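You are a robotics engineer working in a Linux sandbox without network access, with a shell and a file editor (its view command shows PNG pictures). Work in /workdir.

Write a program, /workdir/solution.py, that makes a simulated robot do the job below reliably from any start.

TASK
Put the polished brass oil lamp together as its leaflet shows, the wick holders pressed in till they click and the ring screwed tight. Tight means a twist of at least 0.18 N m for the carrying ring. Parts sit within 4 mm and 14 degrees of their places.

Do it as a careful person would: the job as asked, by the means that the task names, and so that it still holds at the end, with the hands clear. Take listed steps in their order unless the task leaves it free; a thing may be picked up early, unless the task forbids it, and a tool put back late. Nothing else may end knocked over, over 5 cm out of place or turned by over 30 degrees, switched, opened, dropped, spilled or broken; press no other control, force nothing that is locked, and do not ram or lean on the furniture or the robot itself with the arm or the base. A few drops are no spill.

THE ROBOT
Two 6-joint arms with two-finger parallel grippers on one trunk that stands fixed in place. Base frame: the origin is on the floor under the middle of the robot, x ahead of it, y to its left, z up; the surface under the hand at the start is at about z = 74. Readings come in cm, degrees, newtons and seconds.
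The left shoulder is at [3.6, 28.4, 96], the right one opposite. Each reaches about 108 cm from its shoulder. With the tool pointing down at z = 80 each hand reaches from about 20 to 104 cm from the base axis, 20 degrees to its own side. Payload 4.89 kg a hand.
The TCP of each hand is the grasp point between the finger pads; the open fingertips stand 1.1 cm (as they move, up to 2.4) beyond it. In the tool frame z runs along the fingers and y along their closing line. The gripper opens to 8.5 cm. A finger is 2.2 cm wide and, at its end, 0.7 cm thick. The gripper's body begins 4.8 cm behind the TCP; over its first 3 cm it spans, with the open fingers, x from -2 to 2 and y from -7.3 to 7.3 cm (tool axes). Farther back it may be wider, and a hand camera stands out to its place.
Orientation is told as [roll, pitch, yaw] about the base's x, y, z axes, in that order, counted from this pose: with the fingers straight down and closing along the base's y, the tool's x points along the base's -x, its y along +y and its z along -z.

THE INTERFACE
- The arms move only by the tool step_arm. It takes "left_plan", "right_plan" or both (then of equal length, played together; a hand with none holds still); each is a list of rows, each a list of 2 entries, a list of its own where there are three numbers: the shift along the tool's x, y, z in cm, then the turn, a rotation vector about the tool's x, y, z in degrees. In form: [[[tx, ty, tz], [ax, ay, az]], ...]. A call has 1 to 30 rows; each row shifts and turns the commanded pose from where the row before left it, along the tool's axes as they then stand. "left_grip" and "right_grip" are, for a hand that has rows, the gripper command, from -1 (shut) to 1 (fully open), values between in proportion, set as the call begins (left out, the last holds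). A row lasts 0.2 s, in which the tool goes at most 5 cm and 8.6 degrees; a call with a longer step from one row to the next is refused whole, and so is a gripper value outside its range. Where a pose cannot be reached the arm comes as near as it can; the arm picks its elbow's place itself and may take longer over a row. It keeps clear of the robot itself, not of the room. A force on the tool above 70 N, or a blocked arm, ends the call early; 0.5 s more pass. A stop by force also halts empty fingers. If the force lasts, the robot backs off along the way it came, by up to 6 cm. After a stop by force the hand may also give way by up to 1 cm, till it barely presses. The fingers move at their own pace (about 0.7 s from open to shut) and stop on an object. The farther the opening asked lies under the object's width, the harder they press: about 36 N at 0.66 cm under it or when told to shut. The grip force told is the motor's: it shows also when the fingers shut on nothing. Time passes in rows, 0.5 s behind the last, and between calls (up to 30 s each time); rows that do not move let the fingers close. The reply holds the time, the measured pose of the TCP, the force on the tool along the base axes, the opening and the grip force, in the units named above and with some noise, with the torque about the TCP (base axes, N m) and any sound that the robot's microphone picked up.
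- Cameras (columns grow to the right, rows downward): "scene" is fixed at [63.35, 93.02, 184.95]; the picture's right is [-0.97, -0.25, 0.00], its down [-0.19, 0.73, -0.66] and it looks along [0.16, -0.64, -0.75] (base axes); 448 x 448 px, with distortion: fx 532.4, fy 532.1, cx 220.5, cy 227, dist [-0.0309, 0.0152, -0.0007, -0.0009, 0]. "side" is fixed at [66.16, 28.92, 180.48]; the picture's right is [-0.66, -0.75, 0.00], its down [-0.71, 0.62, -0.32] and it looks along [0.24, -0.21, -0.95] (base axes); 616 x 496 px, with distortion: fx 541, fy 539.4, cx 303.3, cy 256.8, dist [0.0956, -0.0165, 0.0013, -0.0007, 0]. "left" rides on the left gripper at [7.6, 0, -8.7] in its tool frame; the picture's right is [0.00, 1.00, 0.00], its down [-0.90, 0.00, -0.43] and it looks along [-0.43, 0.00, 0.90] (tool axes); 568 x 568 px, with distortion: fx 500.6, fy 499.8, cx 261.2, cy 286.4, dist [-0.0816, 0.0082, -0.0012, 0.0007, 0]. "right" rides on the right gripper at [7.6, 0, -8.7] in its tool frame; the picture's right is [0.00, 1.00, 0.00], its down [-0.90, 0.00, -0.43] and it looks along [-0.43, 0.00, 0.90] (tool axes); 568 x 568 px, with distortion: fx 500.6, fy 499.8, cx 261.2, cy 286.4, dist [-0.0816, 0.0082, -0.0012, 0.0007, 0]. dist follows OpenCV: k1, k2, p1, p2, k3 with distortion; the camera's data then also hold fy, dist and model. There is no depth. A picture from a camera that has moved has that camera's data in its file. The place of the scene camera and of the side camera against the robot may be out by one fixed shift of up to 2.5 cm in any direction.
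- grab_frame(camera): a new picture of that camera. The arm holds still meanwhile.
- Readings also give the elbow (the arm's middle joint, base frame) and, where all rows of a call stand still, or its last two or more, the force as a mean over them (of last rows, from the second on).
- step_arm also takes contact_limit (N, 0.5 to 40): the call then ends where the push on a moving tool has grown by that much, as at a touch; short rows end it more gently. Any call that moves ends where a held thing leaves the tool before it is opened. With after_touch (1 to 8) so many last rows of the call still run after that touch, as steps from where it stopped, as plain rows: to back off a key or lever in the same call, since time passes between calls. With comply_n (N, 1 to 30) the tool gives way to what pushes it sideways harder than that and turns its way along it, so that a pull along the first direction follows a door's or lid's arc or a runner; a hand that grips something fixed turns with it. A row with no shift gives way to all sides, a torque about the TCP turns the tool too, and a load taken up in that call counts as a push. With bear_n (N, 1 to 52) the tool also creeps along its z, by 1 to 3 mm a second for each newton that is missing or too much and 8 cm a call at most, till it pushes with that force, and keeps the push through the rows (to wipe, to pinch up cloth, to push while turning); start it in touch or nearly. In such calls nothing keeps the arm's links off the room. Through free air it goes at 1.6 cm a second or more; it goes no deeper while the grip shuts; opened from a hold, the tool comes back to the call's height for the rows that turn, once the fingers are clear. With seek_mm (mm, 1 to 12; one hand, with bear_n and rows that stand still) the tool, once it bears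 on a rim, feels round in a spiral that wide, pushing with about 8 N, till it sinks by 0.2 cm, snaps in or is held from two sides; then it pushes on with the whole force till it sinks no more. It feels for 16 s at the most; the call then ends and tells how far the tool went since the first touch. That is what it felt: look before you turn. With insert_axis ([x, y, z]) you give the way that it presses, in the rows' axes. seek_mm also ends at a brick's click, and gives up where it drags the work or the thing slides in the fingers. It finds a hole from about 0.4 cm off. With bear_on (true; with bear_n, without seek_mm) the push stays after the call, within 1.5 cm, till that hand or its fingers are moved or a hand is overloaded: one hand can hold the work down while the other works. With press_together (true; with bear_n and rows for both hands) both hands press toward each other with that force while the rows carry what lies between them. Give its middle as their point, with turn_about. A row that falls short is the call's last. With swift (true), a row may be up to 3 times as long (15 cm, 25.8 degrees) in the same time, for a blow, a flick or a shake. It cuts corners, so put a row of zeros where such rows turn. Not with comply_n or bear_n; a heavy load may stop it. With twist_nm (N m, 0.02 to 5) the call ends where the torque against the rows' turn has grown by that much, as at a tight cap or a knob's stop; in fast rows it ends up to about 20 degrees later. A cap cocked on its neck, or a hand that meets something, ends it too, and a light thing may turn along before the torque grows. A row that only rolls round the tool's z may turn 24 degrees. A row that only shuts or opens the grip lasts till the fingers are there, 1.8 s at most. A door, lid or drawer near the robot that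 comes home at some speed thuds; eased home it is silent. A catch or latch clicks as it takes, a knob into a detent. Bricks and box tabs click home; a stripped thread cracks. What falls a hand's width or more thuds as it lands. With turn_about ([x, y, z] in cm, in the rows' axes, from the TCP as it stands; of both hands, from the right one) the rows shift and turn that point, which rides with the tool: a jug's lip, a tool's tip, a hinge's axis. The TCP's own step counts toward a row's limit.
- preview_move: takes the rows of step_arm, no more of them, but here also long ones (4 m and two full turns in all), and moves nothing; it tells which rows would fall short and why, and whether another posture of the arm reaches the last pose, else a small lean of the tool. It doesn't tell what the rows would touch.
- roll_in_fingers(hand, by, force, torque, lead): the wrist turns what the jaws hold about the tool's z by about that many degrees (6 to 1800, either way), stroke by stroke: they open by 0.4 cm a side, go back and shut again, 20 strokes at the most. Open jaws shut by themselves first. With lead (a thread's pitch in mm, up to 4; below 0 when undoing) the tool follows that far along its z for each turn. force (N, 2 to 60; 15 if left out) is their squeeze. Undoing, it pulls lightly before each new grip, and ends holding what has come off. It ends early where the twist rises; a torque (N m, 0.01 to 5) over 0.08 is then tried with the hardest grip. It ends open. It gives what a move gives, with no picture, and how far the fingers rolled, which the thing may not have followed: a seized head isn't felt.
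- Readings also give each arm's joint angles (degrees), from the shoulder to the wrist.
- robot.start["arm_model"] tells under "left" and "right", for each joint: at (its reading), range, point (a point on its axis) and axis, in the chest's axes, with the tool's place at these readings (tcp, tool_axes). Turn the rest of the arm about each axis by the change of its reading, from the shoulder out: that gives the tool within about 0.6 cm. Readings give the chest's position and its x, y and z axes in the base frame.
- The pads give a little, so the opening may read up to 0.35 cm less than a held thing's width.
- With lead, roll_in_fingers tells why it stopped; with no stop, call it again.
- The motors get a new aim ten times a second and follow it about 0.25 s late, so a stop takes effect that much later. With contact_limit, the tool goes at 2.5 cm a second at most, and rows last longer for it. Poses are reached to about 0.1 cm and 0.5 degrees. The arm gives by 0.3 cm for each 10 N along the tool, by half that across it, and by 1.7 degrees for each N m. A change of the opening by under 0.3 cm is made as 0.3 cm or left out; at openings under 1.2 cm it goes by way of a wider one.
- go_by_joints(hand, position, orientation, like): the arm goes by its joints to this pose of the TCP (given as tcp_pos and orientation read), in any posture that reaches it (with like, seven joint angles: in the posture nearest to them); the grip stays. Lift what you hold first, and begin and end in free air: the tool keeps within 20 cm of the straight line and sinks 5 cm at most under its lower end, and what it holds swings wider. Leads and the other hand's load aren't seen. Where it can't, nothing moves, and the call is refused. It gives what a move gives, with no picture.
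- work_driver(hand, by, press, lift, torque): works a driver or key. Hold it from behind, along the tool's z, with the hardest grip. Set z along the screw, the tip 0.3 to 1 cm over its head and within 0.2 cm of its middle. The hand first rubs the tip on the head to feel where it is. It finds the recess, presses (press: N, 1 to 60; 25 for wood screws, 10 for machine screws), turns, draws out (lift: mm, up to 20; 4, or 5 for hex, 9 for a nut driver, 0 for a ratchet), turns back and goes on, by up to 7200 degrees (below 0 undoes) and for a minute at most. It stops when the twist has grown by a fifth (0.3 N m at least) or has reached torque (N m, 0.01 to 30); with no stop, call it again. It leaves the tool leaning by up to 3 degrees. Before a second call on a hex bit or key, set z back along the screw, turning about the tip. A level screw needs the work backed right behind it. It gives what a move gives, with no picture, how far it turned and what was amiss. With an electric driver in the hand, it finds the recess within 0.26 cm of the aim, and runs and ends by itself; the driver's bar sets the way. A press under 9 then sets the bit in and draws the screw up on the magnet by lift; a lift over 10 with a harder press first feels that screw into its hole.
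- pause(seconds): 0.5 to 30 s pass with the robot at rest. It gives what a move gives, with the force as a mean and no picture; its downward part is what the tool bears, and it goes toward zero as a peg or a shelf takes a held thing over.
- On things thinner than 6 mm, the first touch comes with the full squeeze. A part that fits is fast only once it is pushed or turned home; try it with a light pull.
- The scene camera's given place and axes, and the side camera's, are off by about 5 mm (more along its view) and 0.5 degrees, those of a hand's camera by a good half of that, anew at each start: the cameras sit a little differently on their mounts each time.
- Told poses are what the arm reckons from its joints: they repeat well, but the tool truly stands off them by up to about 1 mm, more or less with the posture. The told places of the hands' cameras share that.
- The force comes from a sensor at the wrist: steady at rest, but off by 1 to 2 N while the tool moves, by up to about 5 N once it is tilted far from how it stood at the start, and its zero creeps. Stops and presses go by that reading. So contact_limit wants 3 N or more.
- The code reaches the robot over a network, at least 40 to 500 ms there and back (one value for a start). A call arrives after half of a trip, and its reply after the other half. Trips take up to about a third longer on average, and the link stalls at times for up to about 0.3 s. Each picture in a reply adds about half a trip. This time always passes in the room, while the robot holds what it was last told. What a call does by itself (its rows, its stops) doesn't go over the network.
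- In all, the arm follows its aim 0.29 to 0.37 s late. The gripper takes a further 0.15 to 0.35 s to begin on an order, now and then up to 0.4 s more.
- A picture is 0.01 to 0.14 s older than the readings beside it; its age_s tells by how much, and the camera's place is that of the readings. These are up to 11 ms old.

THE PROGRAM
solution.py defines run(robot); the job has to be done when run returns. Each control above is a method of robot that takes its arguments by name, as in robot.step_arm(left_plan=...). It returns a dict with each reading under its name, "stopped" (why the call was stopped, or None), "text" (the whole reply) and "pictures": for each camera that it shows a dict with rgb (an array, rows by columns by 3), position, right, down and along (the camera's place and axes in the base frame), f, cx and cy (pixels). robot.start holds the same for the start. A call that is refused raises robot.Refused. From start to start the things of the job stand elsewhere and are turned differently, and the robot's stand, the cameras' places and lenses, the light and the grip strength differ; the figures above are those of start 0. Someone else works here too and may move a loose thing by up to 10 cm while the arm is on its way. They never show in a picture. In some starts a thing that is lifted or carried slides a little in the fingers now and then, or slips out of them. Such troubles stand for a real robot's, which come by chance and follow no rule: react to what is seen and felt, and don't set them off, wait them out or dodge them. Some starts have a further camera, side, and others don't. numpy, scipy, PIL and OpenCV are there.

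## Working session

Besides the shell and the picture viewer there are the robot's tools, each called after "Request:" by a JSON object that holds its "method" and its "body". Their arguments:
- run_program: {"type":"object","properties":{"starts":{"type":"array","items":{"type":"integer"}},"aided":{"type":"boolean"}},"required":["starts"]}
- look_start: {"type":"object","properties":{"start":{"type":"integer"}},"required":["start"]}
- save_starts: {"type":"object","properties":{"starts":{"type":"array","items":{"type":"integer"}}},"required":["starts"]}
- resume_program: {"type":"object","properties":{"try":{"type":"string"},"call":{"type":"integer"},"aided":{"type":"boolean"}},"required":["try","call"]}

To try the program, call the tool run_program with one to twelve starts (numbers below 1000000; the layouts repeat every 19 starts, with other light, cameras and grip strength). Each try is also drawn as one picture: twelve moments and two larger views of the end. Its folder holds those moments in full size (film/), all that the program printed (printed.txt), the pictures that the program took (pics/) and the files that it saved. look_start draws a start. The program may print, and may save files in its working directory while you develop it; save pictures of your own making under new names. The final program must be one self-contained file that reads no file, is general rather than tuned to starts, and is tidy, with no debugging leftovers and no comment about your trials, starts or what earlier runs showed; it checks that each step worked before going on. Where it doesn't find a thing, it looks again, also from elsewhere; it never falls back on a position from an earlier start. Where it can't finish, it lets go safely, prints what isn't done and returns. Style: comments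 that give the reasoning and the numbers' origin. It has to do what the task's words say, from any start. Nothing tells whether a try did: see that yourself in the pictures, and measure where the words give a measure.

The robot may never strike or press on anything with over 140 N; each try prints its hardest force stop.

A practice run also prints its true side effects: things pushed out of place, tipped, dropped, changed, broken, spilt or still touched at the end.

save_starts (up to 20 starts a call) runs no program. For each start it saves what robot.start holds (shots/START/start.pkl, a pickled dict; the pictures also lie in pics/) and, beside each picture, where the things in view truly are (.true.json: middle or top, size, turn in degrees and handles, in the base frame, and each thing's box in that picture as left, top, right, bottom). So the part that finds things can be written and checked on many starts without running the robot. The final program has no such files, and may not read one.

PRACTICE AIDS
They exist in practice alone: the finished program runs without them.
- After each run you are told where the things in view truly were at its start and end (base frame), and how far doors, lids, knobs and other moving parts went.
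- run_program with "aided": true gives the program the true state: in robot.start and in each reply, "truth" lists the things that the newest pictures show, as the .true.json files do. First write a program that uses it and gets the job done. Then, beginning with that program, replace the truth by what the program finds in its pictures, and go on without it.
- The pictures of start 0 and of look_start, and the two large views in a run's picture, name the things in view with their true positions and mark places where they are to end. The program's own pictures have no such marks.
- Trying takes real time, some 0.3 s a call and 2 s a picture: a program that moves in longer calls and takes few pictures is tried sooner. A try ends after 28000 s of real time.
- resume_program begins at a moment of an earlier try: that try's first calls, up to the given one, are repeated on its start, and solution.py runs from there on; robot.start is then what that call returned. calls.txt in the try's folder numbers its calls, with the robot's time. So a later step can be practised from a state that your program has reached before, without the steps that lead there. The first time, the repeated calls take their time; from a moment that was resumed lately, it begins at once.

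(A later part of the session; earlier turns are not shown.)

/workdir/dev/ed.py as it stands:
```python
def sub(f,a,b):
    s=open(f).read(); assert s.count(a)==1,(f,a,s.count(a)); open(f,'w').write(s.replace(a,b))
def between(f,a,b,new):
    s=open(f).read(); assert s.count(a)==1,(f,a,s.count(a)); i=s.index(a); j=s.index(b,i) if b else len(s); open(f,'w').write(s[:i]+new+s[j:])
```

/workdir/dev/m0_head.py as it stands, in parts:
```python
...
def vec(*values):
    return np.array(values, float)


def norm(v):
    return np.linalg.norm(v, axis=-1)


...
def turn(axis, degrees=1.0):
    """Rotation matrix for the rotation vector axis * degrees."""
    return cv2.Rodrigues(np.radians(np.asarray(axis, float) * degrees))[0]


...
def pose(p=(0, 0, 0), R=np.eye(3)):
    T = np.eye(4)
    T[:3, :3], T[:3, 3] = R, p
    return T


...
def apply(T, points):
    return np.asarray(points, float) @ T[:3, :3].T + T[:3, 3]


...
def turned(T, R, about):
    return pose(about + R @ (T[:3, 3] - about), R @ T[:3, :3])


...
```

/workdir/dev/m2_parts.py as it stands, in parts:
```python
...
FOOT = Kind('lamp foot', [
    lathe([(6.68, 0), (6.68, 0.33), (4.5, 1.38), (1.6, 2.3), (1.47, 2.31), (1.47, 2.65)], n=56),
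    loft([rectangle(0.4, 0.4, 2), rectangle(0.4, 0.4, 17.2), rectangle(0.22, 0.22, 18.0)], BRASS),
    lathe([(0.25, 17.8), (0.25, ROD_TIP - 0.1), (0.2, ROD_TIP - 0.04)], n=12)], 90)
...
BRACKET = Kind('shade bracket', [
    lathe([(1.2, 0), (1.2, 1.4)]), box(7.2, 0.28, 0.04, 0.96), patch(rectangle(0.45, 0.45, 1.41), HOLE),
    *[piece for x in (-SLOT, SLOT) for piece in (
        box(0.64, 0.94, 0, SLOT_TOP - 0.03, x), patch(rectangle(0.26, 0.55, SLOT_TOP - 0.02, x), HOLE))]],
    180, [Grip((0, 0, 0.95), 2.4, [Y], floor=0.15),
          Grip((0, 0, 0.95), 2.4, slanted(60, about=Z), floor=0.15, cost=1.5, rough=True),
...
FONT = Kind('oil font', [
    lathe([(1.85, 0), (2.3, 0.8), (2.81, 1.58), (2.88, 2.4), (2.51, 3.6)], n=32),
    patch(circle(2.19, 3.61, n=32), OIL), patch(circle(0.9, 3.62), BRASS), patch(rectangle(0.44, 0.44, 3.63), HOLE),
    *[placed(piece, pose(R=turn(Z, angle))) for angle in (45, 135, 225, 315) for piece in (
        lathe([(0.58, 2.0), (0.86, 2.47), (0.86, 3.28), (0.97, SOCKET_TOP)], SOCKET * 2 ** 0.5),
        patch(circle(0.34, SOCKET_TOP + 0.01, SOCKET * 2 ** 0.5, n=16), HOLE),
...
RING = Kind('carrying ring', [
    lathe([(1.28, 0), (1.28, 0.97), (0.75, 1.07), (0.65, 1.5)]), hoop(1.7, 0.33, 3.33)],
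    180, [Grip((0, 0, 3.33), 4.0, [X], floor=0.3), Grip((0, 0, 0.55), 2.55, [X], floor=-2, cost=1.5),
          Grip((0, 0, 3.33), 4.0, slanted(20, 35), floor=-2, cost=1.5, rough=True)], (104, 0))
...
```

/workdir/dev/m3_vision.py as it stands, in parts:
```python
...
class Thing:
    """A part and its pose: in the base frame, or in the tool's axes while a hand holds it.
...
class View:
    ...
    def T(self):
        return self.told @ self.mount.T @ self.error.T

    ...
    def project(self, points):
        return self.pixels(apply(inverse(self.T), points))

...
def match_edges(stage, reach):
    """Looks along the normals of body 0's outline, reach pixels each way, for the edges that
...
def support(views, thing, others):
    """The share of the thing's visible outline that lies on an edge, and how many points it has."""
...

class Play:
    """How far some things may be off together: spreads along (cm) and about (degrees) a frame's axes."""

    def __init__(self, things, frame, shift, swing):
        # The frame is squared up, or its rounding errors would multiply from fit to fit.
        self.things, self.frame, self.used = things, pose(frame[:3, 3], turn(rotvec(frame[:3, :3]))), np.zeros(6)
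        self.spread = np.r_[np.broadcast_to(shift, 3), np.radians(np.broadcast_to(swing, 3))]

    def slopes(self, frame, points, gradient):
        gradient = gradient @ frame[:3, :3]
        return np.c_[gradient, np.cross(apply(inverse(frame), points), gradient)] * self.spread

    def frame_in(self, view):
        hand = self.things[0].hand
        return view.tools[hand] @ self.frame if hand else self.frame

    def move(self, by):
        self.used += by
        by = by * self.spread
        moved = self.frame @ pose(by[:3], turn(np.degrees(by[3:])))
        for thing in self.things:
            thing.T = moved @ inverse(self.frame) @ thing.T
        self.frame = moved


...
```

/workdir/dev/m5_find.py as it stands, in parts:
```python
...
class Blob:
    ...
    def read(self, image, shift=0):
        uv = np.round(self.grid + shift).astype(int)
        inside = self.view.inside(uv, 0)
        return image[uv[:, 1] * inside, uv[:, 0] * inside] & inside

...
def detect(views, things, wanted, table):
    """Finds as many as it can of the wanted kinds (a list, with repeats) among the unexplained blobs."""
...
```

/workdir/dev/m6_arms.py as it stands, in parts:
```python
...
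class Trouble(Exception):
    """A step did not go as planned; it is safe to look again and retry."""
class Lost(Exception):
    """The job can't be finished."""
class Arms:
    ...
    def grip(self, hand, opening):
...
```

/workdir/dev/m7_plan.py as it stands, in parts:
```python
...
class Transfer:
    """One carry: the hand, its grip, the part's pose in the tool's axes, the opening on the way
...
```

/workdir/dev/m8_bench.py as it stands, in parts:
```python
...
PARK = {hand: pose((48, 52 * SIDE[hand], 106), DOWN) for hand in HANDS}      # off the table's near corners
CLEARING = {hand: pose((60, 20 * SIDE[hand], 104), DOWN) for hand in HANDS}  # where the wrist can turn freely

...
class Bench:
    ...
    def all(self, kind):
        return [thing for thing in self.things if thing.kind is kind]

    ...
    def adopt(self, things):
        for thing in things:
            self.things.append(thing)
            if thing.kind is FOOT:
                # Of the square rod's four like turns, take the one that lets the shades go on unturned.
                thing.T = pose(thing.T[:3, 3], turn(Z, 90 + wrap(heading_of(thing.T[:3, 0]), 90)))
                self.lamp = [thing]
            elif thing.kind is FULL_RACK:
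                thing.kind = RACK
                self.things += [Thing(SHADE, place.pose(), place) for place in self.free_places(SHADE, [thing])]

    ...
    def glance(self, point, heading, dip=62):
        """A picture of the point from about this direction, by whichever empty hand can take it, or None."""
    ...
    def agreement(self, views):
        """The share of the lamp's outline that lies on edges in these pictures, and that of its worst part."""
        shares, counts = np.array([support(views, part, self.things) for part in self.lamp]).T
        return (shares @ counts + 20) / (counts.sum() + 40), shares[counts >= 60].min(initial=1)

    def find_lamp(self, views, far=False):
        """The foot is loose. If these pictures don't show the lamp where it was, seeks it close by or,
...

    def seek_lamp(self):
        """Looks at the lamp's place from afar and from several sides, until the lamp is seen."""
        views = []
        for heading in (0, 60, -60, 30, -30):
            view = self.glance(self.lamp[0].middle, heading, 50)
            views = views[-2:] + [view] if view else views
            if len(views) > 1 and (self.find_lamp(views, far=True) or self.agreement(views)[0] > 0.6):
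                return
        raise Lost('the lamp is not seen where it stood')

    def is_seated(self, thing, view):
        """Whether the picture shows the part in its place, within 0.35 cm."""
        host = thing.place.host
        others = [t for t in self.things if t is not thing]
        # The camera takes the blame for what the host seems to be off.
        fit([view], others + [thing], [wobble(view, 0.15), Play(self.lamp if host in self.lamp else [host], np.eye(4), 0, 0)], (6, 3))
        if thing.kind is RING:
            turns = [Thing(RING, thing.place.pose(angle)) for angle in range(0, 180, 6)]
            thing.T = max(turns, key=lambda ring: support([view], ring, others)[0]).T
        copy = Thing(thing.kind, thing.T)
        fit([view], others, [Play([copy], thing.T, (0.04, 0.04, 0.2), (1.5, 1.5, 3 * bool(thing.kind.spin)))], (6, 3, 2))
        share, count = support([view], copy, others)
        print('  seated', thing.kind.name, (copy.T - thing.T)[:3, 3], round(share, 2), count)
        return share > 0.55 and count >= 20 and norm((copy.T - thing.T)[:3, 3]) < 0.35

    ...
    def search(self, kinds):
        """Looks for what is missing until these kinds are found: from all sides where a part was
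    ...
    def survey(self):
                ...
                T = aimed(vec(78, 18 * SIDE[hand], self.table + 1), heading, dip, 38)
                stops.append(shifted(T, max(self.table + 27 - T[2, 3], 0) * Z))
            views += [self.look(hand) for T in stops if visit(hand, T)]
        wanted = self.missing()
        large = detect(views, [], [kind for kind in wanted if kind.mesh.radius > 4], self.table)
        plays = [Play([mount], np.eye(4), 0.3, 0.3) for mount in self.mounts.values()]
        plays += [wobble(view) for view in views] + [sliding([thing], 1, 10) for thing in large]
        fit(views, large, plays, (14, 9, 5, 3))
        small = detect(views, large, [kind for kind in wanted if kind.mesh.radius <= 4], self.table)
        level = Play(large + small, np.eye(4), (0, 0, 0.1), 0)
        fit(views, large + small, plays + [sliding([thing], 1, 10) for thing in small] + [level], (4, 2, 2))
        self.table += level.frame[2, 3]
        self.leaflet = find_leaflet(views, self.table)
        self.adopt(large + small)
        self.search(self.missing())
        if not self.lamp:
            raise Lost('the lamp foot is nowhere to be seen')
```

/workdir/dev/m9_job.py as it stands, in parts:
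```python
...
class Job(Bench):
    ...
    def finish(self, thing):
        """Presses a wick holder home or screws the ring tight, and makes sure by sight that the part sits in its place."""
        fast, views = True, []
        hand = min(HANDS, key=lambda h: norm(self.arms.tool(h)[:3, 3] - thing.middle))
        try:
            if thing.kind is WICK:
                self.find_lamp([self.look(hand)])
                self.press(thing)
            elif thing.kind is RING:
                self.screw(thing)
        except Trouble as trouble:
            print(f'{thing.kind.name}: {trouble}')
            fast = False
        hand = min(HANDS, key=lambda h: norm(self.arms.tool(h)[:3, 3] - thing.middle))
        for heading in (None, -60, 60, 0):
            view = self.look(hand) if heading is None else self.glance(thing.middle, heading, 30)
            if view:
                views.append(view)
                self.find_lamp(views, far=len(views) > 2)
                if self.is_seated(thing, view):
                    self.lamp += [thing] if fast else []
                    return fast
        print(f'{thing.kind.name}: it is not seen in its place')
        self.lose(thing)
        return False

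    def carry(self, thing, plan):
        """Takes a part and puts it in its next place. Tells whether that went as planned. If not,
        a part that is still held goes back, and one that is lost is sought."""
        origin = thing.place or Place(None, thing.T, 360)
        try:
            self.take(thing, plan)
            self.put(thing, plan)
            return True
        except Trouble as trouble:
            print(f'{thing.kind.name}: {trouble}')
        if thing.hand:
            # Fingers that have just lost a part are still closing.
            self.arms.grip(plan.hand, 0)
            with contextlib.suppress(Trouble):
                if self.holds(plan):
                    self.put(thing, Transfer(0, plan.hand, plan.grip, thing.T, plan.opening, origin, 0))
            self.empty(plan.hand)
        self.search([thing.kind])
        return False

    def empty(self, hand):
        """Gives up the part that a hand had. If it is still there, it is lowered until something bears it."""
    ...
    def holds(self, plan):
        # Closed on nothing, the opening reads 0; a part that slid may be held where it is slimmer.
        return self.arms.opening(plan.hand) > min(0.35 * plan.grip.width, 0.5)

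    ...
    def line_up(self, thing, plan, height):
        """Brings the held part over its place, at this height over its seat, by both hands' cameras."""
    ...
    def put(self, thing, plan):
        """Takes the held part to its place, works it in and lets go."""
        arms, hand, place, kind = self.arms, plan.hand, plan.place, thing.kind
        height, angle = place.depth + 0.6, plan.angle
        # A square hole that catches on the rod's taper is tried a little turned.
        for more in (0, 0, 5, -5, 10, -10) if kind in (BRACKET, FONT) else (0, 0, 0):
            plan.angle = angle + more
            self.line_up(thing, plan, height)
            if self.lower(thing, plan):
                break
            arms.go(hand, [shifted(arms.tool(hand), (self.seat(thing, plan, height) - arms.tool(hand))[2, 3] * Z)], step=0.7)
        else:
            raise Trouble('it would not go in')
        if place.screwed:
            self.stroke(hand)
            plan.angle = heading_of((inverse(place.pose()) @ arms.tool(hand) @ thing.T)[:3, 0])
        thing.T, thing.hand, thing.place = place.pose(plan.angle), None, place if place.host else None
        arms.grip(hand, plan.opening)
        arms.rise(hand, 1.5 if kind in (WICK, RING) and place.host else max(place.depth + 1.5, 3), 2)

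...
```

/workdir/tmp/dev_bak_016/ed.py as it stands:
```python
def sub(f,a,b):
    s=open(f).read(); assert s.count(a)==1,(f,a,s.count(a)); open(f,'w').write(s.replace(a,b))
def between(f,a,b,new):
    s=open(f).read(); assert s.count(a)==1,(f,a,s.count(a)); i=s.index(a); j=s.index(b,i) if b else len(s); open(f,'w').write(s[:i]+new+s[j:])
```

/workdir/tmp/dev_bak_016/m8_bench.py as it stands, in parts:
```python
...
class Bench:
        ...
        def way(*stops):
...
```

```bash
cd /workdir/dev; cat > /tmp/p5.py <<'EOF'
exec(open('/workdir/dev/ed.py').read())
sub('m3_vision.py','''class Play:
''','''def find_turn(views, thing, others, headings):
    """Gives an upright thing that of these headings at which its outline lies closest to the pictures' edges."""
    def misfit(heading):
        thing.T = pose(thing.T[:3, 3], turn(Z, heading))
        misses = [vec(2)]
        for stage in filter(None, (view.stage(thing, others) for view in views)):
            own, _, uv, found = match_edges(stage, 3)
            misses.append(np.where(found, np.minimum(norm(stage.view.project(apply(thing.T, own)) - uv), 2), 2))
        return np.concatenate(misses).mean()

    thing.T = pose(thing.T[:3, 3], turn(Z, min(headings, key=misfit)))


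class Play:
''')
sub('m8_bench.py','''            turns = [Thing(RING, thing.place.pose(angle)) for angle in range(0, 180, 6)]
            thing.T = max(turns, key=lambda ring: support([view], ring, others)[0]).T
''','''            thing.T = thing.place.pose()
            find_turn([view], thing, others, range(0, 180, 4))
''')
sub('m8_bench.py','''                # Of the square rod's four like turns, take the one that lets the shades go on unturned.
''','')
sub('m8_bench.py','''CLEARING = {''','''ROD_TURNS = range(45, 135, 5)        # of the square rod's four like turns, those that let the shades go on unturned
CLEARING = {''')
sub('m8_bench.py','''        small = detect(views, large,''','''        for foot in [thing for thing in large if thing.kind is FOOT]:
            find_turn(views, foot, large, ROD_TURNS)
        small = detect(views, large,''')
between('m8_bench.py',"    def seek_lamp(self):","    def is_seated(",'''    def seek_lamp(self):
        """Finds the lamp anew, in pictures from afar and from several sides."""
        views = []
        for heading in (0, 60, -60, 30, -30):
            views += filter(None, [self.glance(self.lamp[0].middle, heading, 50)])
            if len(views) > 2 and (self.find_lamp(views, far=True) or self.agreement(views)[0] > 0.6):
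                if all(part.kind is not BRACKET for part in self.lamp):
                    find_turn(views, self.lamp[0], self.things, ROD_TURNS)
                return
        raise Lost('the lamp is not seen where it stood')

''')
between('m9_job.py',"        # A square hole that catches on the rod's taper is tried a little turned.","            self.line_up(thing, plan, height)",'''        # A square hole has 7 degrees of play each way. If it catches, it is tried a little turned.
        for more in (0, 0, 8, -8) if kind in (BRACKET, FONT) else (0, 0, 0):
            plan.angle = angle + more
''')
sub('m9_job.py','''        else:
            raise Trouble('it would not go in')
''','''        else:
            if kind is BRACKET and place.host:
                self.seek_lamp()
            raise Trouble('it would not go in')
''')
between('m9_job.py',"            print(f'{thing.kind.name}: {trouble}')\n        if thing.hand:\n","        self.search([thing.kind])",'''            print(f'{thing.kind.name}: {trouble}')
        finally:
            if thing.hand:
                # Fingers that have just lost a part are still closing.
                self.arms.grip(plan.hand, 0)
                with contextlib.suppress(Trouble):
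                    if self.holds(plan):
                        self.put(thing, Transfer(0, plan.hand, plan.grip, thing.T, plan.opening, origin, 0))
                self.empty(plan.hand)
''')
EOF
python3 /tmp/p5.py; sed -i 's/^CLEARING = \(.*\)$/CLEARING = \1/' m8_bench.py; sed -n 1,12p m8_bench.py; grep -n "wick holder: \|lamp shade: \|drip pan: " ../runs/019_start1{11,12,16,17,25}/log.txt | cut -c1-120; grep -B12 -A14 "drip pan: the fingers missed" ../runs/019_start111/log.txt | cut -c1-200
```

```text
# ------------------------------------------------------------------ the bench: knowing and moving

EVERYTHING = [FOOT, *STACK, WICK, WICK, WICK, WICK, SHADE, SHADE, BLOCK, RACK]
OTHER = {'left': 'right', 'right': 'left'}
PARK = {hand: pose((48, 52 * SIDE[hand], 106), DOWN) for hand in HANDS}      # off the table's near corners
ROD_TURNS = range(45, 135, 5)        # of the square rod's four like turns, those that let the shades go on unturned
CLEARING = {hand: pose((60, 20 * SIDE[hand], 104), DOWN) for hand in HANDS}  # where the wrist can turn freely


def aimed(point, heading, dip, away):
    """The tool pose whose camera looks at the point along this heading, dipping by so much, from so far."""
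    R = tool_axes(heading, 90 - dip - 25.7)
../runs/019_start111/log.txt:83:# drip pan: the fingers missed it
../runs/019_start112/log.txt:95:# drip pan: stopped in row 8 (left hand): the held thing left the tool; the commanded po
../runs/019_start112/log.txt:457:# wick holder: stopped in row 5 (left hand): the held thing left the tool; the commande
../runs/019_start112/log.txt:502:# wick holder: stopped in row 19 (left hand): the held thing left the tool; the command
../runs/019_start116/log.txt:44:# wick holder: it is not where it was
../runs/019_start116/log.txt:753:# lamp shade: the right hand has no room
../runs/019_start117/log.txt:447:# wick holder: the fingers missed it
../runs/019_start125/log.txt:516:# wick holder: it is not where it was
../runs/019_start125/log.txt:549:# wick holder: it slid too far in the fingers
#   == state baluster at call 61
#   CARRY drip pan left grip 0 h1 l32 > h-16 l32 1.3 [82.42 30.22 74.92] [81.02 10.03 81.21]
62 131.4 L 10 {'grip': 0.06} [81.75, 30.22, 82.07] h1 l32 F [-0.5, 0.2, -0.3] [-0.03, -0.1, -0.03] 4.52  
63 picture left
#   seen drip pan [-0.06  0.03  0.  ] 1.0 377
64 134.2 L 4 {'contact_limit': 6} [81.7, 30.25, 78.03] h2 l32 F [-0.2, -0.2, 0.3] [0.03, -0.01, 0.01] 4.52  
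65 136.0 L 5 {'contact_limit': 5} [81.7, 30.25, 77.25] h2 l32 F [-0.5, -0.8, -0.1] [0.08, -0.08, 0.05] 4.52  
#   down None [-0.04  0.02  0.03]
66 138.2 L 1 {'grip': -1.0} [81.73, 30.29, 77.23] h1 l32 F [-0.14, -0.37, -0.43] [0.07, -0.07, 0.03] 0.0  
67 139.2 L 1  [81.73, 30.29, 77.23] h1 l32 F [-0.05, -0.42, -0.58] [0.06, -0.05, 0.03] 0.0  
68 140.8 L 1 {'grip': 0.06} [81.73, 30.29, 77.23] h1 l32 F [-0.03, -0.41, -0.6] [0.04, -0.08, 0.01] 4.45  
69 142.4 L 4  [81.73, 30.29, 82.24] h1 l32 F [-0.3, -0.4, -0.8] [0.05, -0.11, -0.01] 4.45  
# drip pan: the fingers missed it
70 144.9 L 8 {'grip': 1.0} [72.41, 30.2, 99.14] h-0 l3 F [0.1, -0.4, -0.8] [0.05, 0.02, 0.01] 8.51  
71 picture left UNKNOWN drip pan [88.8, 24.4, 74.9] t0 y12.0
#   seated drip pan [ 0. -0.  0.] 0.0 10
#   detected drip pan [88.74 24.47 74.92] [1.]
72 148.1 L 10 {'grip': 1.0} [79.05, 21.01, 99.14] h70 l3 F [-0.3, -0.5, -0.2] [0.05, -0.04, 0.0] 8.51  
73 picture left
#   seated drip pan [ 0. -0.  0.] 0.05 98
#   detected drip pan [88.84 24.35 74.92] [0.8 1. ]
#   CARRY drip pan left grip 0 h0 l40 > h-16 l40 1.3 [88.84 24.35 74.92] [81.02 10.03 81.21]
74 153.7 L 12 {'grip': 0.06} [87.97, 24.19, 82.17] h-0 l40 F [0.0, -0.3, -0.4] [0.05, -0.08, 0.0] 4.52  
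75 picture left
#   seen drip pan [-0.06  0.02  0.  ] 1.0 343
76 156.6 L 4 {'contact_limit': 6} [88.06, 24.43, 77.95] h-0 l40 F [-0.2, -0.2, -0.3] [0.03, -0.08, 0.01] 4.52  
77 158.2 L 4  [87.99, 24.35, 77.98] h0 l40 F [-0.3, 0.1, -0.7] [0.0, -0.11, -0.03] 4.52  
```

```bash
cd /workdir; wc -l dev/m*.py; cat dev/mk.sh; cat dev/e5.py
```

```text
    86 dev/m0_head.py
    89 dev/m1_mesh.py
   111 dev/m2_parts.py
   312 dev/m3_vision.py
   176 dev/m4_robot.py
   231 dev/m5_find.py
   198 dev/m6_arms.py
   174 dev/m7_plan.py
   323 dev/m8_bench.py
   427 dev/m9_job.py
    17 dev/mont.py
  2144 total
#!/bin/bash
# mk.sh extra.py [state.pkl] : debugging build
cd /workdir/dev; cat m[0-9]_*.py dbg.py > ../solution.py
if [ -n "$2" ]; then python3 -c "
import pickle,base64,zlib
print('STATE=pickle.loads(__import__(\"zlib\").decompress(__import__(\"base64\").b64decode(%r)))'%base64.b64encode(zlib.compress(open('$2','rb').read())))" >> ../solution.py; else echo 'STATE=None' >> ../solution.py; fi
cat $1 >> ../solution.py; python3 -m py_compile ../solution.py
_Job=Job
class Job(_Job):
    def __init__(s,robot):
        super().__init__(robot); DBG.attach(s); s.skip=[]
    def survey(s):
        if STATE and s.arms.reply['time']>1: DBG.load(s,STATE); s.skip=[t.kind for t in s.lamp[1:]]
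        else: super().survey(); DBG.save('survey')
    def make_ready(s):
        if not s.skip: super().make_ready()
    def mount(s,kind):
        if kind in s.skip: s.skip.remove(kind); return
        super().mount(kind); DBG.save(kind.name)
        if len(s.lamp)==13: print('all on, t =',s.arms.reply['time'])
    def carry(s,t,plan):
        print('  CARRY',t.kind.name,plan.hand,'grip',t.kind.grips.index(plan.grip),DBG.desc(t.T@inverse(plan.held)),'>',DBG.desc(plan.place.pose(plan.angle)@inverse(plan.held)),round(plan.cost,1),t.middle,plan.place.pose()[:3,3])
        return super().carry(t,plan)
```

```bash
cd /workdir/dev; cat m9_job.py
```

```text
# ------------------------------------------------------------------ the job

TIGHT = 0.26        # N m: well over the 0.18 asked, and under the 0.4 or so that turns the foot on the table
ORDER = (*STACK, WICK, SHADE)


class Job(Bench):
    """Takes the parts and fits them to the lamp."""

    def goals(self, kind):
        """Where the next part of this kind is to go. The far sockets come first: a hand reaches them over the near ones."""
        places = self.free_places(kind, self.lamp)
        return [max(places, key=lambda place: place.pose()[0, 3])] if kind is WICK else places

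    def shadowed(self):
        """A part that the lamp will have put out of reach when its turn comes, with a carry to a
        better spot; or None."""
        built = {kind: Thing(kind, self.lamp[0].T @ pose((0, 0, SEAT[kind]))) for kind in STACK}
        for thing in self.loose():
            earlier = [kind for kind in STACK if ORDER.index(kind) < ORDER.index(thing.kind)]
            room = self.room([thing] + [t for t in self.things if t.kind in earlier],
                             [apply(built[kind].T, kind.mesh.skin) for kind in earlier])
            if earlier and not thing.place and not is_handy(thing.kind, thing.T, room):
                goals = sockets(built[FONT]) if thing.kind is WICK else [on_rod(self.lamp[0], thing.kind)]
                plan = detour(thing, goals, self.room([thing]), (), 1)
                if plan:
                    return thing, plan
        return None

    def make_ready(self):
        """Moves such parts out while only the foot stands in the way."""
        for _ in range(5):
            move = self.shadowed()
            if not move:
                break
            with contextlib.suppress(Trouble):
                self.carry(*move)

    def choose(self, kind, goals, failed):
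        """The part of this kind that has the shortest route to a goal, and its first carry."""
        rooms = {thing: self.room([thing]) for thing in self.loose() if thing.kind is kind}
        direct = [(thing, best_transfer(kind, thing.T, goals, room, failed)) for thing, room in rooms.items()]
        best = min((pair for pair in direct if pair[1]), key=lambda pair: pair[1].cost, default=None)
        # Over a cost of 4 the arm is near its limits, and it pays to put the part down on the way.
        for count in () if best and best[1].cost < 4 else (1,) if best else (1, 2):
            for thing, room in rooms.items():
                plan = detour(thing, goals, room, failed, count)
                if plan and (not best or plan.cost < best[1].cost + 0.5):
                    return thing, plan
        if best:
            return best
        raise Lost(f'no hand can get the {kind.name} to its place')

    def mount(self, kind):
        """Gets one part of this kind onto the lamp, with new tries after any trouble."""
        failed = []
        for _ in range(16):
            try:
                if self.advance(kind, failed):
                    return
            except Trouble as trouble:
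                print(f'{kind.name}: {trouble}')
        raise Lost(f'the {kind.name} would not go on')

    def advance(self, kind, failed):
        """Does what is next for a part of this kind: a carry, or making it fast. Tells whether it is done."""
        for hand in HANDS:
            self.empty(hand)
        if not any(t.kind is kind for t in self.loose()):
            self.search([kind])
        things = [t for t in self.loose() if t.kind is kind]
        if not things:
            raise Lost(f'the {kind.name} is nowhere to be seen')
        for thing in things:
            if thing.place and thing.place.host in self.lamp:
                return self.finish(thing)
        thing, plan = self.choose(kind, self.goals(kind), failed)
        if not self.carry(thing, plan):
            failed.append(plan)
        return False

    def finish(self, thing):
        """Presses a wick holder home or screws the ring tight, and makes sure by sight that the part sits in its place."""
        fast, views = True, []
        hand = min(HANDS, key=lambda h: norm(self.arms.tool(h)[:3, 3] - thing.middle))
        try:
            if thing.kind is WICK:
                self.find_lamp([self.look(hand)])
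                self.press(thing)
            elif thing.kind is RING:
                self.screw(thing)
        except Trouble as trouble:
            print(f'{thing.kind.name}: {trouble}')
            fast = False
        hand = min(HANDS, key=lambda h: norm(self.arms.tool(h)[:3, 3] - thing.middle))
        for heading in (None, -60, 60, 0):
            view = self.look(hand) if heading is None else self.glance(thing.middle, heading, 30)
            if view:
                views.append(view)
                self.find_lamp(views, far=len(views) > 2)
                if self.is_seated(thing, view):
                    self.lamp += [thing] if fast else []
                    return fast
        print(f'{thing.kind.name}: it is not seen in its place')
        self.lose(thing)
        return False

    def carry(self, thing, plan):
        """Takes a part and puts it in its next place. Tells whether that went as planned. If not,
        a part that is still held goes back, and one that is lost is sought."""
        origin = thing.place or Place(None, thing.T, 360)
        try:
            self.take(thing, plan)
            self.put(thing, plan)
            return True
        except Trouble as trouble:
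            print(f'{thing.kind.name}: {trouble}')
        finally:
            if thing.hand:
                # Fingers that have just lost a part are still closing.
                self.arms.grip(plan.hand, 0)
                with contextlib.suppress(Trouble):
                    if self.holds(plan):
                        self.put(thing, Transfer(0, plan.hand, plan.grip, thing.T, plan.opening, origin, 0))
                self.empty(plan.hand)
        self.search([thing.kind])
        return False

    def empty(self, hand):
        """Gives up the part that a hand had. If it is still there, it is lowered until something bears it."""
        arms, thing = self.arms, self.held(hand)
        if thing:
            if arms.grip(hand, 0) > 0.07:
                tool = arms.tool(hand)
                arms.follow(hand, [shifted(tool, (self.table - tool[2, 3]) * Z)], step=0.5, contact_limit=5)
            self.lose(thing)
            arms.grip(hand, min(arms.opening(hand) + 1.5, FULL_OPEN))
            arms.rise(hand, 3)

    def withdraw(self, hand):
        self.empty(hand)
        if not self.park(hand):
            self.move(hand, PARK[hand])

    # -------------------------------------------------------------- taking

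    def holds(self, plan):
        # Closed on nothing, the opening reads 0; a part that slid may be held where it is slimmer.
        return self.arms.opening(plan.hand) > min(0.35 * plan.grip.width, 0.5)

    def in_hand_play(self, thing, grip, shift=0.12, swing=2.5, rest=1.0):
        """The pads fix a part along their closing line; it can slide between them and swing about that line."""
        across = unit(np.cross(Y, thing.T[:3, 2]) + 1e-3 * X)
        frame = pose(apply(thing.T, grip.point), np.c_[across, Y, np.cross(across, Y)])
        spin = 0 if not thing.kind.spin else 2.0 if thing.kind in (BRACKET, FONT) else 0.7
        return Play([thing], frame, (shift, 0.04 * rest, shift), (0.7 * rest, swing, spin * rest))

    def find_in_hand(self, thing, grip, views):
        """Allows for a slide in the fingers. Tells whether there was one."""
        before, share = thing.T, support(views, thing, self.things)[0]
        gain = sweep(views, self.things, self.in_hand_play(thing, grip, 1.2, 30, 0))
        if gain > 0.05:
            fit(views, self.things, [self.in_hand_play(thing, grip)], (5, 3, 2))
            print('  swept', round(gain, 2), (thing.T - before)[:3, 3], rotvec(thing.T[:3, :3] @ before[:3, :3].T), share, support(views, thing, self.things))
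            if support(views, thing, self.things)[0] > share + 0.1:
                return True
        thing.T = before
        return False

    def take(self, thing, plan):
        """Looks at the part from close by, grips it and lifts it."""
        arms, hand, grip = self.arms, plan.hand, plan.grip
        self.move(hand, shifted(thing.T @ inverse(plan.held), RISE * Z), plan.opening, RISE)
        view, before = self.look(hand), thing.middle
        fit([view], self.things, [sliding([thing], 0.3, 3 if thing.kind.spin or thing.T[2, 2] < 0.9 else 0)], (10, 5, 3, 2))
        share, count = support([view], thing, self.things)
        print('  seen', thing.kind.name, thing.middle - before, round(share, 2), count)
        if share < 0.65 or norm(thing.middle - before) > 0.7:
            self.lose(thing)
            raise Trouble('it is not where it was')
        if self.notice(view):
            raise Trouble('something was moved near it')
        tool = thing.T @ inverse(plan.held)
        stopped = arms.follow(hand, [shifted(tool, (RISE - 1) * Z), shifted(tool, 0.8 * Z)], step=1.5, contact_limit=6)
        if not stopped:
            arms.settle(hand, shifted(tool, 0.8 * Z), 0.08)
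            arms.follow(hand, [tool], step=0.2, contact_limit=5)
        print('  down', stopped, (arms.tool(hand) - tool)[:3, 3])
        reached = norm((arms.tool(hand) - tool)[:3, 3]) < 0.25
        allowed = 0.55 * grip.width if grip.rough or grip.width < 0.7 else 0.4
        if not reached or abs(arms.grip(hand, 0) - grip.width) > allowed:
            arms.grip(hand, plan.opening)
            arms.rise(hand, RISE)
            if not thing.place:
                self.lose(thing)
            raise Trouble('the fingers missed it' if reached else 'the fingers met something')
        held = inverse(arms.tool(hand)) @ thing.T
        thing.T, thing.hand, thing.place = shifted(held, -apply(held, grip.point)[1] * Y), hand, None
        arms.rise(hand, RISE, 1.2)
        view, before = self.look(hand), thing.T
        fit([view], self.things, [self.in_hand_play(thing, grip)], (6, 3, 2))
        self.find_in_hand(thing, grip, [view])
        change = inverse(before) @ thing.T
        print('  held', arms.opening(hand), apply(change, grip.point) - grip.point, rotvec(change[:3, :3]), support([view], thing, self.things))

    # -------------------------------------------------------------- putting

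    def seat(self, thing, plan, height=0.0):
        """The tool's pose with the held part so high over its place."""
        return shifted(plan.place.pose(plan.angle), height * Z) @ inverse(thing.T)

    def host_plays(self, place):
        if place.host in self.lamp:
            # The foot is loose; bracket and font can also turn a little on the square rod.
            return [Play(self.lamp, self.lamp[0].T, (0.15, 0.15, 0.04), (0.1, 0.1, 1.5))] + [
                sliding([part], 0.03, 2) for part in self.lamp[1:] if part is place.host]
        return [Play([place.host], pose(place.pose()[:3, 3]), (0.15, 0.15, 0.04), (0, 0, 0.2))] if place.host else []

    def line_up(self, thing, plan, height):
        """Brings the held part over its place, at this height over its seat, by both hands' cameras."""
        arms, hand, place = self.arms, plan.hand, plan.place
        for _ in range(5):
            before = self.seat(thing, plan, height)
            if norm((arms.tool(hand) - before)[:3, 3]) > 1.5:
                above = 1.0 if strain(hand, shifted(before, Z)) < np.inf else 0.2
                self.move(hand, shifted(before, above * Z), down=height + above)
            arms.go(hand, [before], step=0.5)
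            side = place.host and self.watch(place.pose()[:3, 3] + (height + 0.2) * Z, hand, height)
            views = [self.look(hand)] + ([side] if side else [])
            if not self.holds(plan):
                raise Trouble('it slipped out of the fingers')
            plays = [self.in_hand_play(thing, plan.grip)] + [wobble(view, 0.15) for view in views[1:]]
            fit(views, self.things, plays + self.host_plays(place), (8, 4, 2, 2))
            slid = self.find_in_hand(thing, plan.grip, views)
            if place.host in self.lamp:
                if self.find_lamp(views):
                    continue
                if self.agreement(views)[0] < 0.35:
                    self.seek_lamp()
                    continue
            goal = self.seat(thing, plan, height)
            print('  lined', (goal - before)[:3, 3], rotvec(goal[:3, :3] @ before[:3, :3].T), [p.used.round(1) for p in plays],
                  [np.round(support([v], t, self.things), 2) for v in views for t in (thing, place.host) if t])
            if self.room().spare(hand, self.seat(thing, plan), plan.grip.width) < -0.45:
                raise Trouble('it slid too far in the fingers')
            if not slid and norm((goal - before)[:3, 3]) < 0.3:
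                return
        raise Trouble('it would not line up')

    def lower(self, thing, plan):
        """Lowers the lined-up part until it meets something. Tells whether it has reached its seat."""
        arms, hand, place = self.arms, plan.hand, plan.place
        seat = self.seat(thing, plan)
        # A wick holder stops 0.2 short of its click, the ring at its thread.
        near_enough = 1.0 if not place.host else THREAD + 0.17 if place.screwed else 0.45

        def height():
            return arms.tool(hand)[2, 3] - seat[2, 3]

        def stuck():
            return self.holds(plan) and height() > near_enough

        def sink(line, push):
            # Slowly onto the rod's tip and over its taper (2 cm), faster along it, slowly onto the seat.
            for left, step in ([(place.depth - 2.6, 0.15), (0.7, 0.5)] if place.depth > 3.5 else []) + [(-0.4, 0.1)]:
                if left < height() and arms.follow(hand, [shifted(line, left * Z)], step=step, contact_limit=push):
                    break
            print('  lowered', (arms.tool(hand) - seat)[:3, 3], arms.load(hand))

        def work_down():
            """Pushes on more firmly for as long as that gains way: a chamfer may lead it in, or it rubs on the rod."""
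            before = np.inf
            while stuck() and height() < before - 0.15:
                before = height()
                if norm(arms.load(hand)[:2]) > 1.5:
                    arms.relieve(hand, arms.load(hand) * (1, 1, 0))
                sink(shifted(arms.tool(hand), -height() * Z), 11)

        arms.settle(hand, shifted(seat, (place.depth + 0.6) * Z))
        arms.tare(hand)
        sink(seat, 6)
        work_down()
        if stuck() and height() > place.depth - 0.35:
            # It stands on the rim. At 7 N the feeling drags less than the 10 N that would shift the foot.
            felt = arms.hold_still(hand, bear_n=7, seek_mm=4, insert_axis=(-arms.tool(hand)[2, :3]).tolist())
            print('  felt', (arms.tool(hand) - seat)[:3, 3], felt)
            if height() < place.depth - 0.35:
                work_down()
        if not self.holds(plan):
            raise Trouble('it slipped out of the fingers')
        return height() < near_enough

    def put(self, thing, plan):
        """Takes the held part to its place, works it in and lets go."""
        arms, hand, place, kind = self.arms, plan.hand, plan.place, thing.kind
        height, angle = place.depth + 0.6, plan.angle
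        # A square hole has 7 degrees of play each way. If it catches, it is tried a little turned.
        for more in (0, 0, 8, -8) if kind in (BRACKET, FONT) else (0, 0, 0):
            plan.angle = angle + more
            self.line_up(thing, plan, height)
            if self.lower(thing, plan):
                break
            arms.go(hand, [shifted(arms.tool(hand), (self.seat(thing, plan, height) - arms.tool(hand))[2, 3] * Z)], step=0.7)
        else:
            if kind is BRACKET and place.host:
                self.seek_lamp()
            raise Trouble('it would not go in')
        if place.screwed:
            self.stroke(hand)
            plan.angle = heading_of((inverse(place.pose()) @ arms.tool(hand) @ thing.T)[:3, 0])
        thing.T, thing.hand, thing.place = place.pose(plan.angle), None, place if place.host else None
        arms.grip(hand, plan.opening)
        arms.rise(hand, 1.5 if kind in (WICK, RING) and place.host else max(place.depth + 1.5, 3), 2)

    # -------------------------------------------------------------- making fast

    def straddle(self, thing):
        """A hand and a pose near its present one in which the fingers bear on a wick holder's shoulder with the
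        wick between them: level, by their lower edges, or upright, by their tips. Slanted, they would slide off."""
        room, tip = self.room([thing]), fingertip(0.5)
        ways = [(lean, (1.1, 0, tip - 0.9)) for lean in (90, 84, 78)] + [(lean, (0, 0, tip)) for lean in (0, 10, -10)]
        for hand in sorted(HANDS, key=lambda h: norm(self.arms.tool(h)[:3, 3] - thing.middle)):
            now = self.arms.tool(hand)
            tools = [pose(apply(thing.T, WICK_SHOULDER * Z), tool_axes(heading, lean)) @ pose(-vec(*contact))
                     for lean, contact in ways for heading in heading_of(now[:3, 1]) + np.arange(0, 360, 15)]
            for tool in sorted(tools, key=lambda T: strain(hand, T) + norm(rotvec(now[:3, :3].T @ T[:3, :3])) / 40):
                if room.column(hand, shifted(tool, -0.3 * Z), 2, 2.4) >= 0:
                    return hand, tool
        raise Trouble('there is no room to press it')

    def press(self, thing):
        """Pushes a wick holder down in its socket until it clicks. That may take 45 N, and a grip slips on
        the polished brass at about 22. The fingers are shut, or the sloping shoulder would wedge them apart.
        The push grows by steps and is kept free of side loads, for the foot is loose."""
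        arms, (hand, tool) = self.arms, self.straddle(thing)
        # Before the click it stands 0.2 higher.
        self.move(hand, shifted(tool, 0.9 * Z), 2.4)
        arms.go(hand, [shifted(tool, 0.35 * Z)], step=0.3)
        arms.tare(hand)
        arms.heard = ''
        arms.grip(hand, 0)
        for _ in range(16):
            load = arms.load(hand)
            print('  press', (arms.tool(hand) - tool)[:3, 3], load, arms.opening(hand), arms.heard)
            # One that bears more than any click takes is home already.
            home = arms.heard or load[2] > 50
            if home or arms.tool(hand)[2, 3] < tool[2, 3] - 0.8:
                break
            arms.relieve(hand, vec(load[0], load[1], -6))
        # The push is let off only so far that no step can turn into a pull.
        for _ in range(8):
            load = arms.load(hand)
            if load[2] > 7:
                arms.relieve(hand, vec(load[0], load[1], min(0.5 * load[2], 12)))
                print('  eased', (arms.tool(hand) - tool)[:3, 3], arms.load(hand))
        arms.grip(hand, 2.4)
        arms.rise(hand, 2.5)
        if not home:
            raise Trouble('it did not click')

    def stroke(self, hand):
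        """Turns the held ring on under a light push until the last joint reads -100 degrees, which leaves it
        60 for the tightening. Tells whether the twist rose. That stop comes 0.3 s late, hence the slow rows."""
        way = min(self.arms.joints(hand)[5] + 100, 225)
        count = int(np.ceil(way / 7.5))
        return way > 3 and self.arms.rows(hand, [[[0, 0, 0], [0, 0, way / count]]] * count, twist_nm=0.1, bear_n=3)

    def tighten(self, hand):
        """Turns the ring on by steps of 3 degrees, with each of which its twist grows by about 0.03 N m. That is
        read at once, for it fades at rest, and over three steps, for a reading scatters by 0.03."""
        arms, twists = self.arms, [0, 0]
        for n in range(18):
            arms.rows(hand, [[[0, 0, 0], [0, 0, 1.5]]] * 2)
            twists.append(arms.reply[hand + '_moment'][2])
            twist = np.mean(twists[-3:])
            print('  twist', twists[-1], arms.joints(hand)[5], arms.opening(hand), arms.heard)
            if twist > TIGHT or (n > 4 and twist < 0.07):
                break
        # A twist that grows no more turns the whole lamp.
        return twist > TIGHT - 0.05

    def screw(self, thing):
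        """Screws the ring down in half turns, after each of which the fingers find it as before. They pinch
        its hoop by the faces, like a key's bow; held by its rim it would twist out of them."""
        arms, wide = self.arms, 5.6                    # the hoop is 4.1 across
        # At this height the pads cover the hoop's top and end over its neck.
        point = apply(thing.place.pose(), 4.7 * Z)
        ways = [(hand, pose(point, tool_axes(heading_of(thing.T[:3, 0]) + half, 0))) for hand in HANDS for half in (0, 180)]
        hand, tool = min(ways, key=lambda way: strain(*way) + norm(arms.tool(way[0])[:3, 3] - point) / 20)
        self.withdraw(OTHER[hand])
        self.move(hand, tool, wide)
        try:
            for _ in range(24):
                if not 0.3 < arms.grip(hand, 0) < 1.1:
                    raise Trouble('the fingers missed its hoop')
                stopped = self.stroke(hand)
                print('  turn', stopped and stopped[:60], round(arms.tool(hand)[2, 3] - point[2], 2), arms.force(hand), arms.reply[hand + '_moment'], arms.joints(hand)[5], arms.opening(hand))
                if stopped and self.tighten(hand):
                    return
                if arms.joints(hand)[5] < -90:
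                    load = arms.force(hand)
                    arms.grip(hand, wide)
                    # A side load shows that the tool's axis lies off the rod's, by half of what the arm gave.
                    load = (load - arms.force(hand)) * (1, 1, 0)
                    shift = 0.007 * load * (norm(load) > 2.5) + (point - arms.tool(hand)[:3, 3]) * Z
                    arms.rows(hand, [[(shift @ arms.tool(hand)[:3, :3]).tolist(), [0, 0, 0]]] + [[[0, 0, 0], [0, 0, -22.5]]] * 8)
            raise Trouble('it would not get tight')
        finally:
            arms.grip(hand, wide)


def run(robot):
    job = Job(robot)
    steps = [*STACK, WICK, WICK, WICK, WICK, SHADE, SHADE]
    try:
        job.survey()
        job.make_ready()
        while steps:
            job.mount(steps[0])
            steps.pop(0)
    except (Trouble, Lost) as trouble:
        print(f'Stopped: {trouble}. Not done: {", ".join(kind.name for kind in steps)}.')
    for hand in HANDS:
        try:
            job.withdraw(hand)
        except Trouble as trouble:
            print(f'The {hand} hand is not parked: {trouble}')
```

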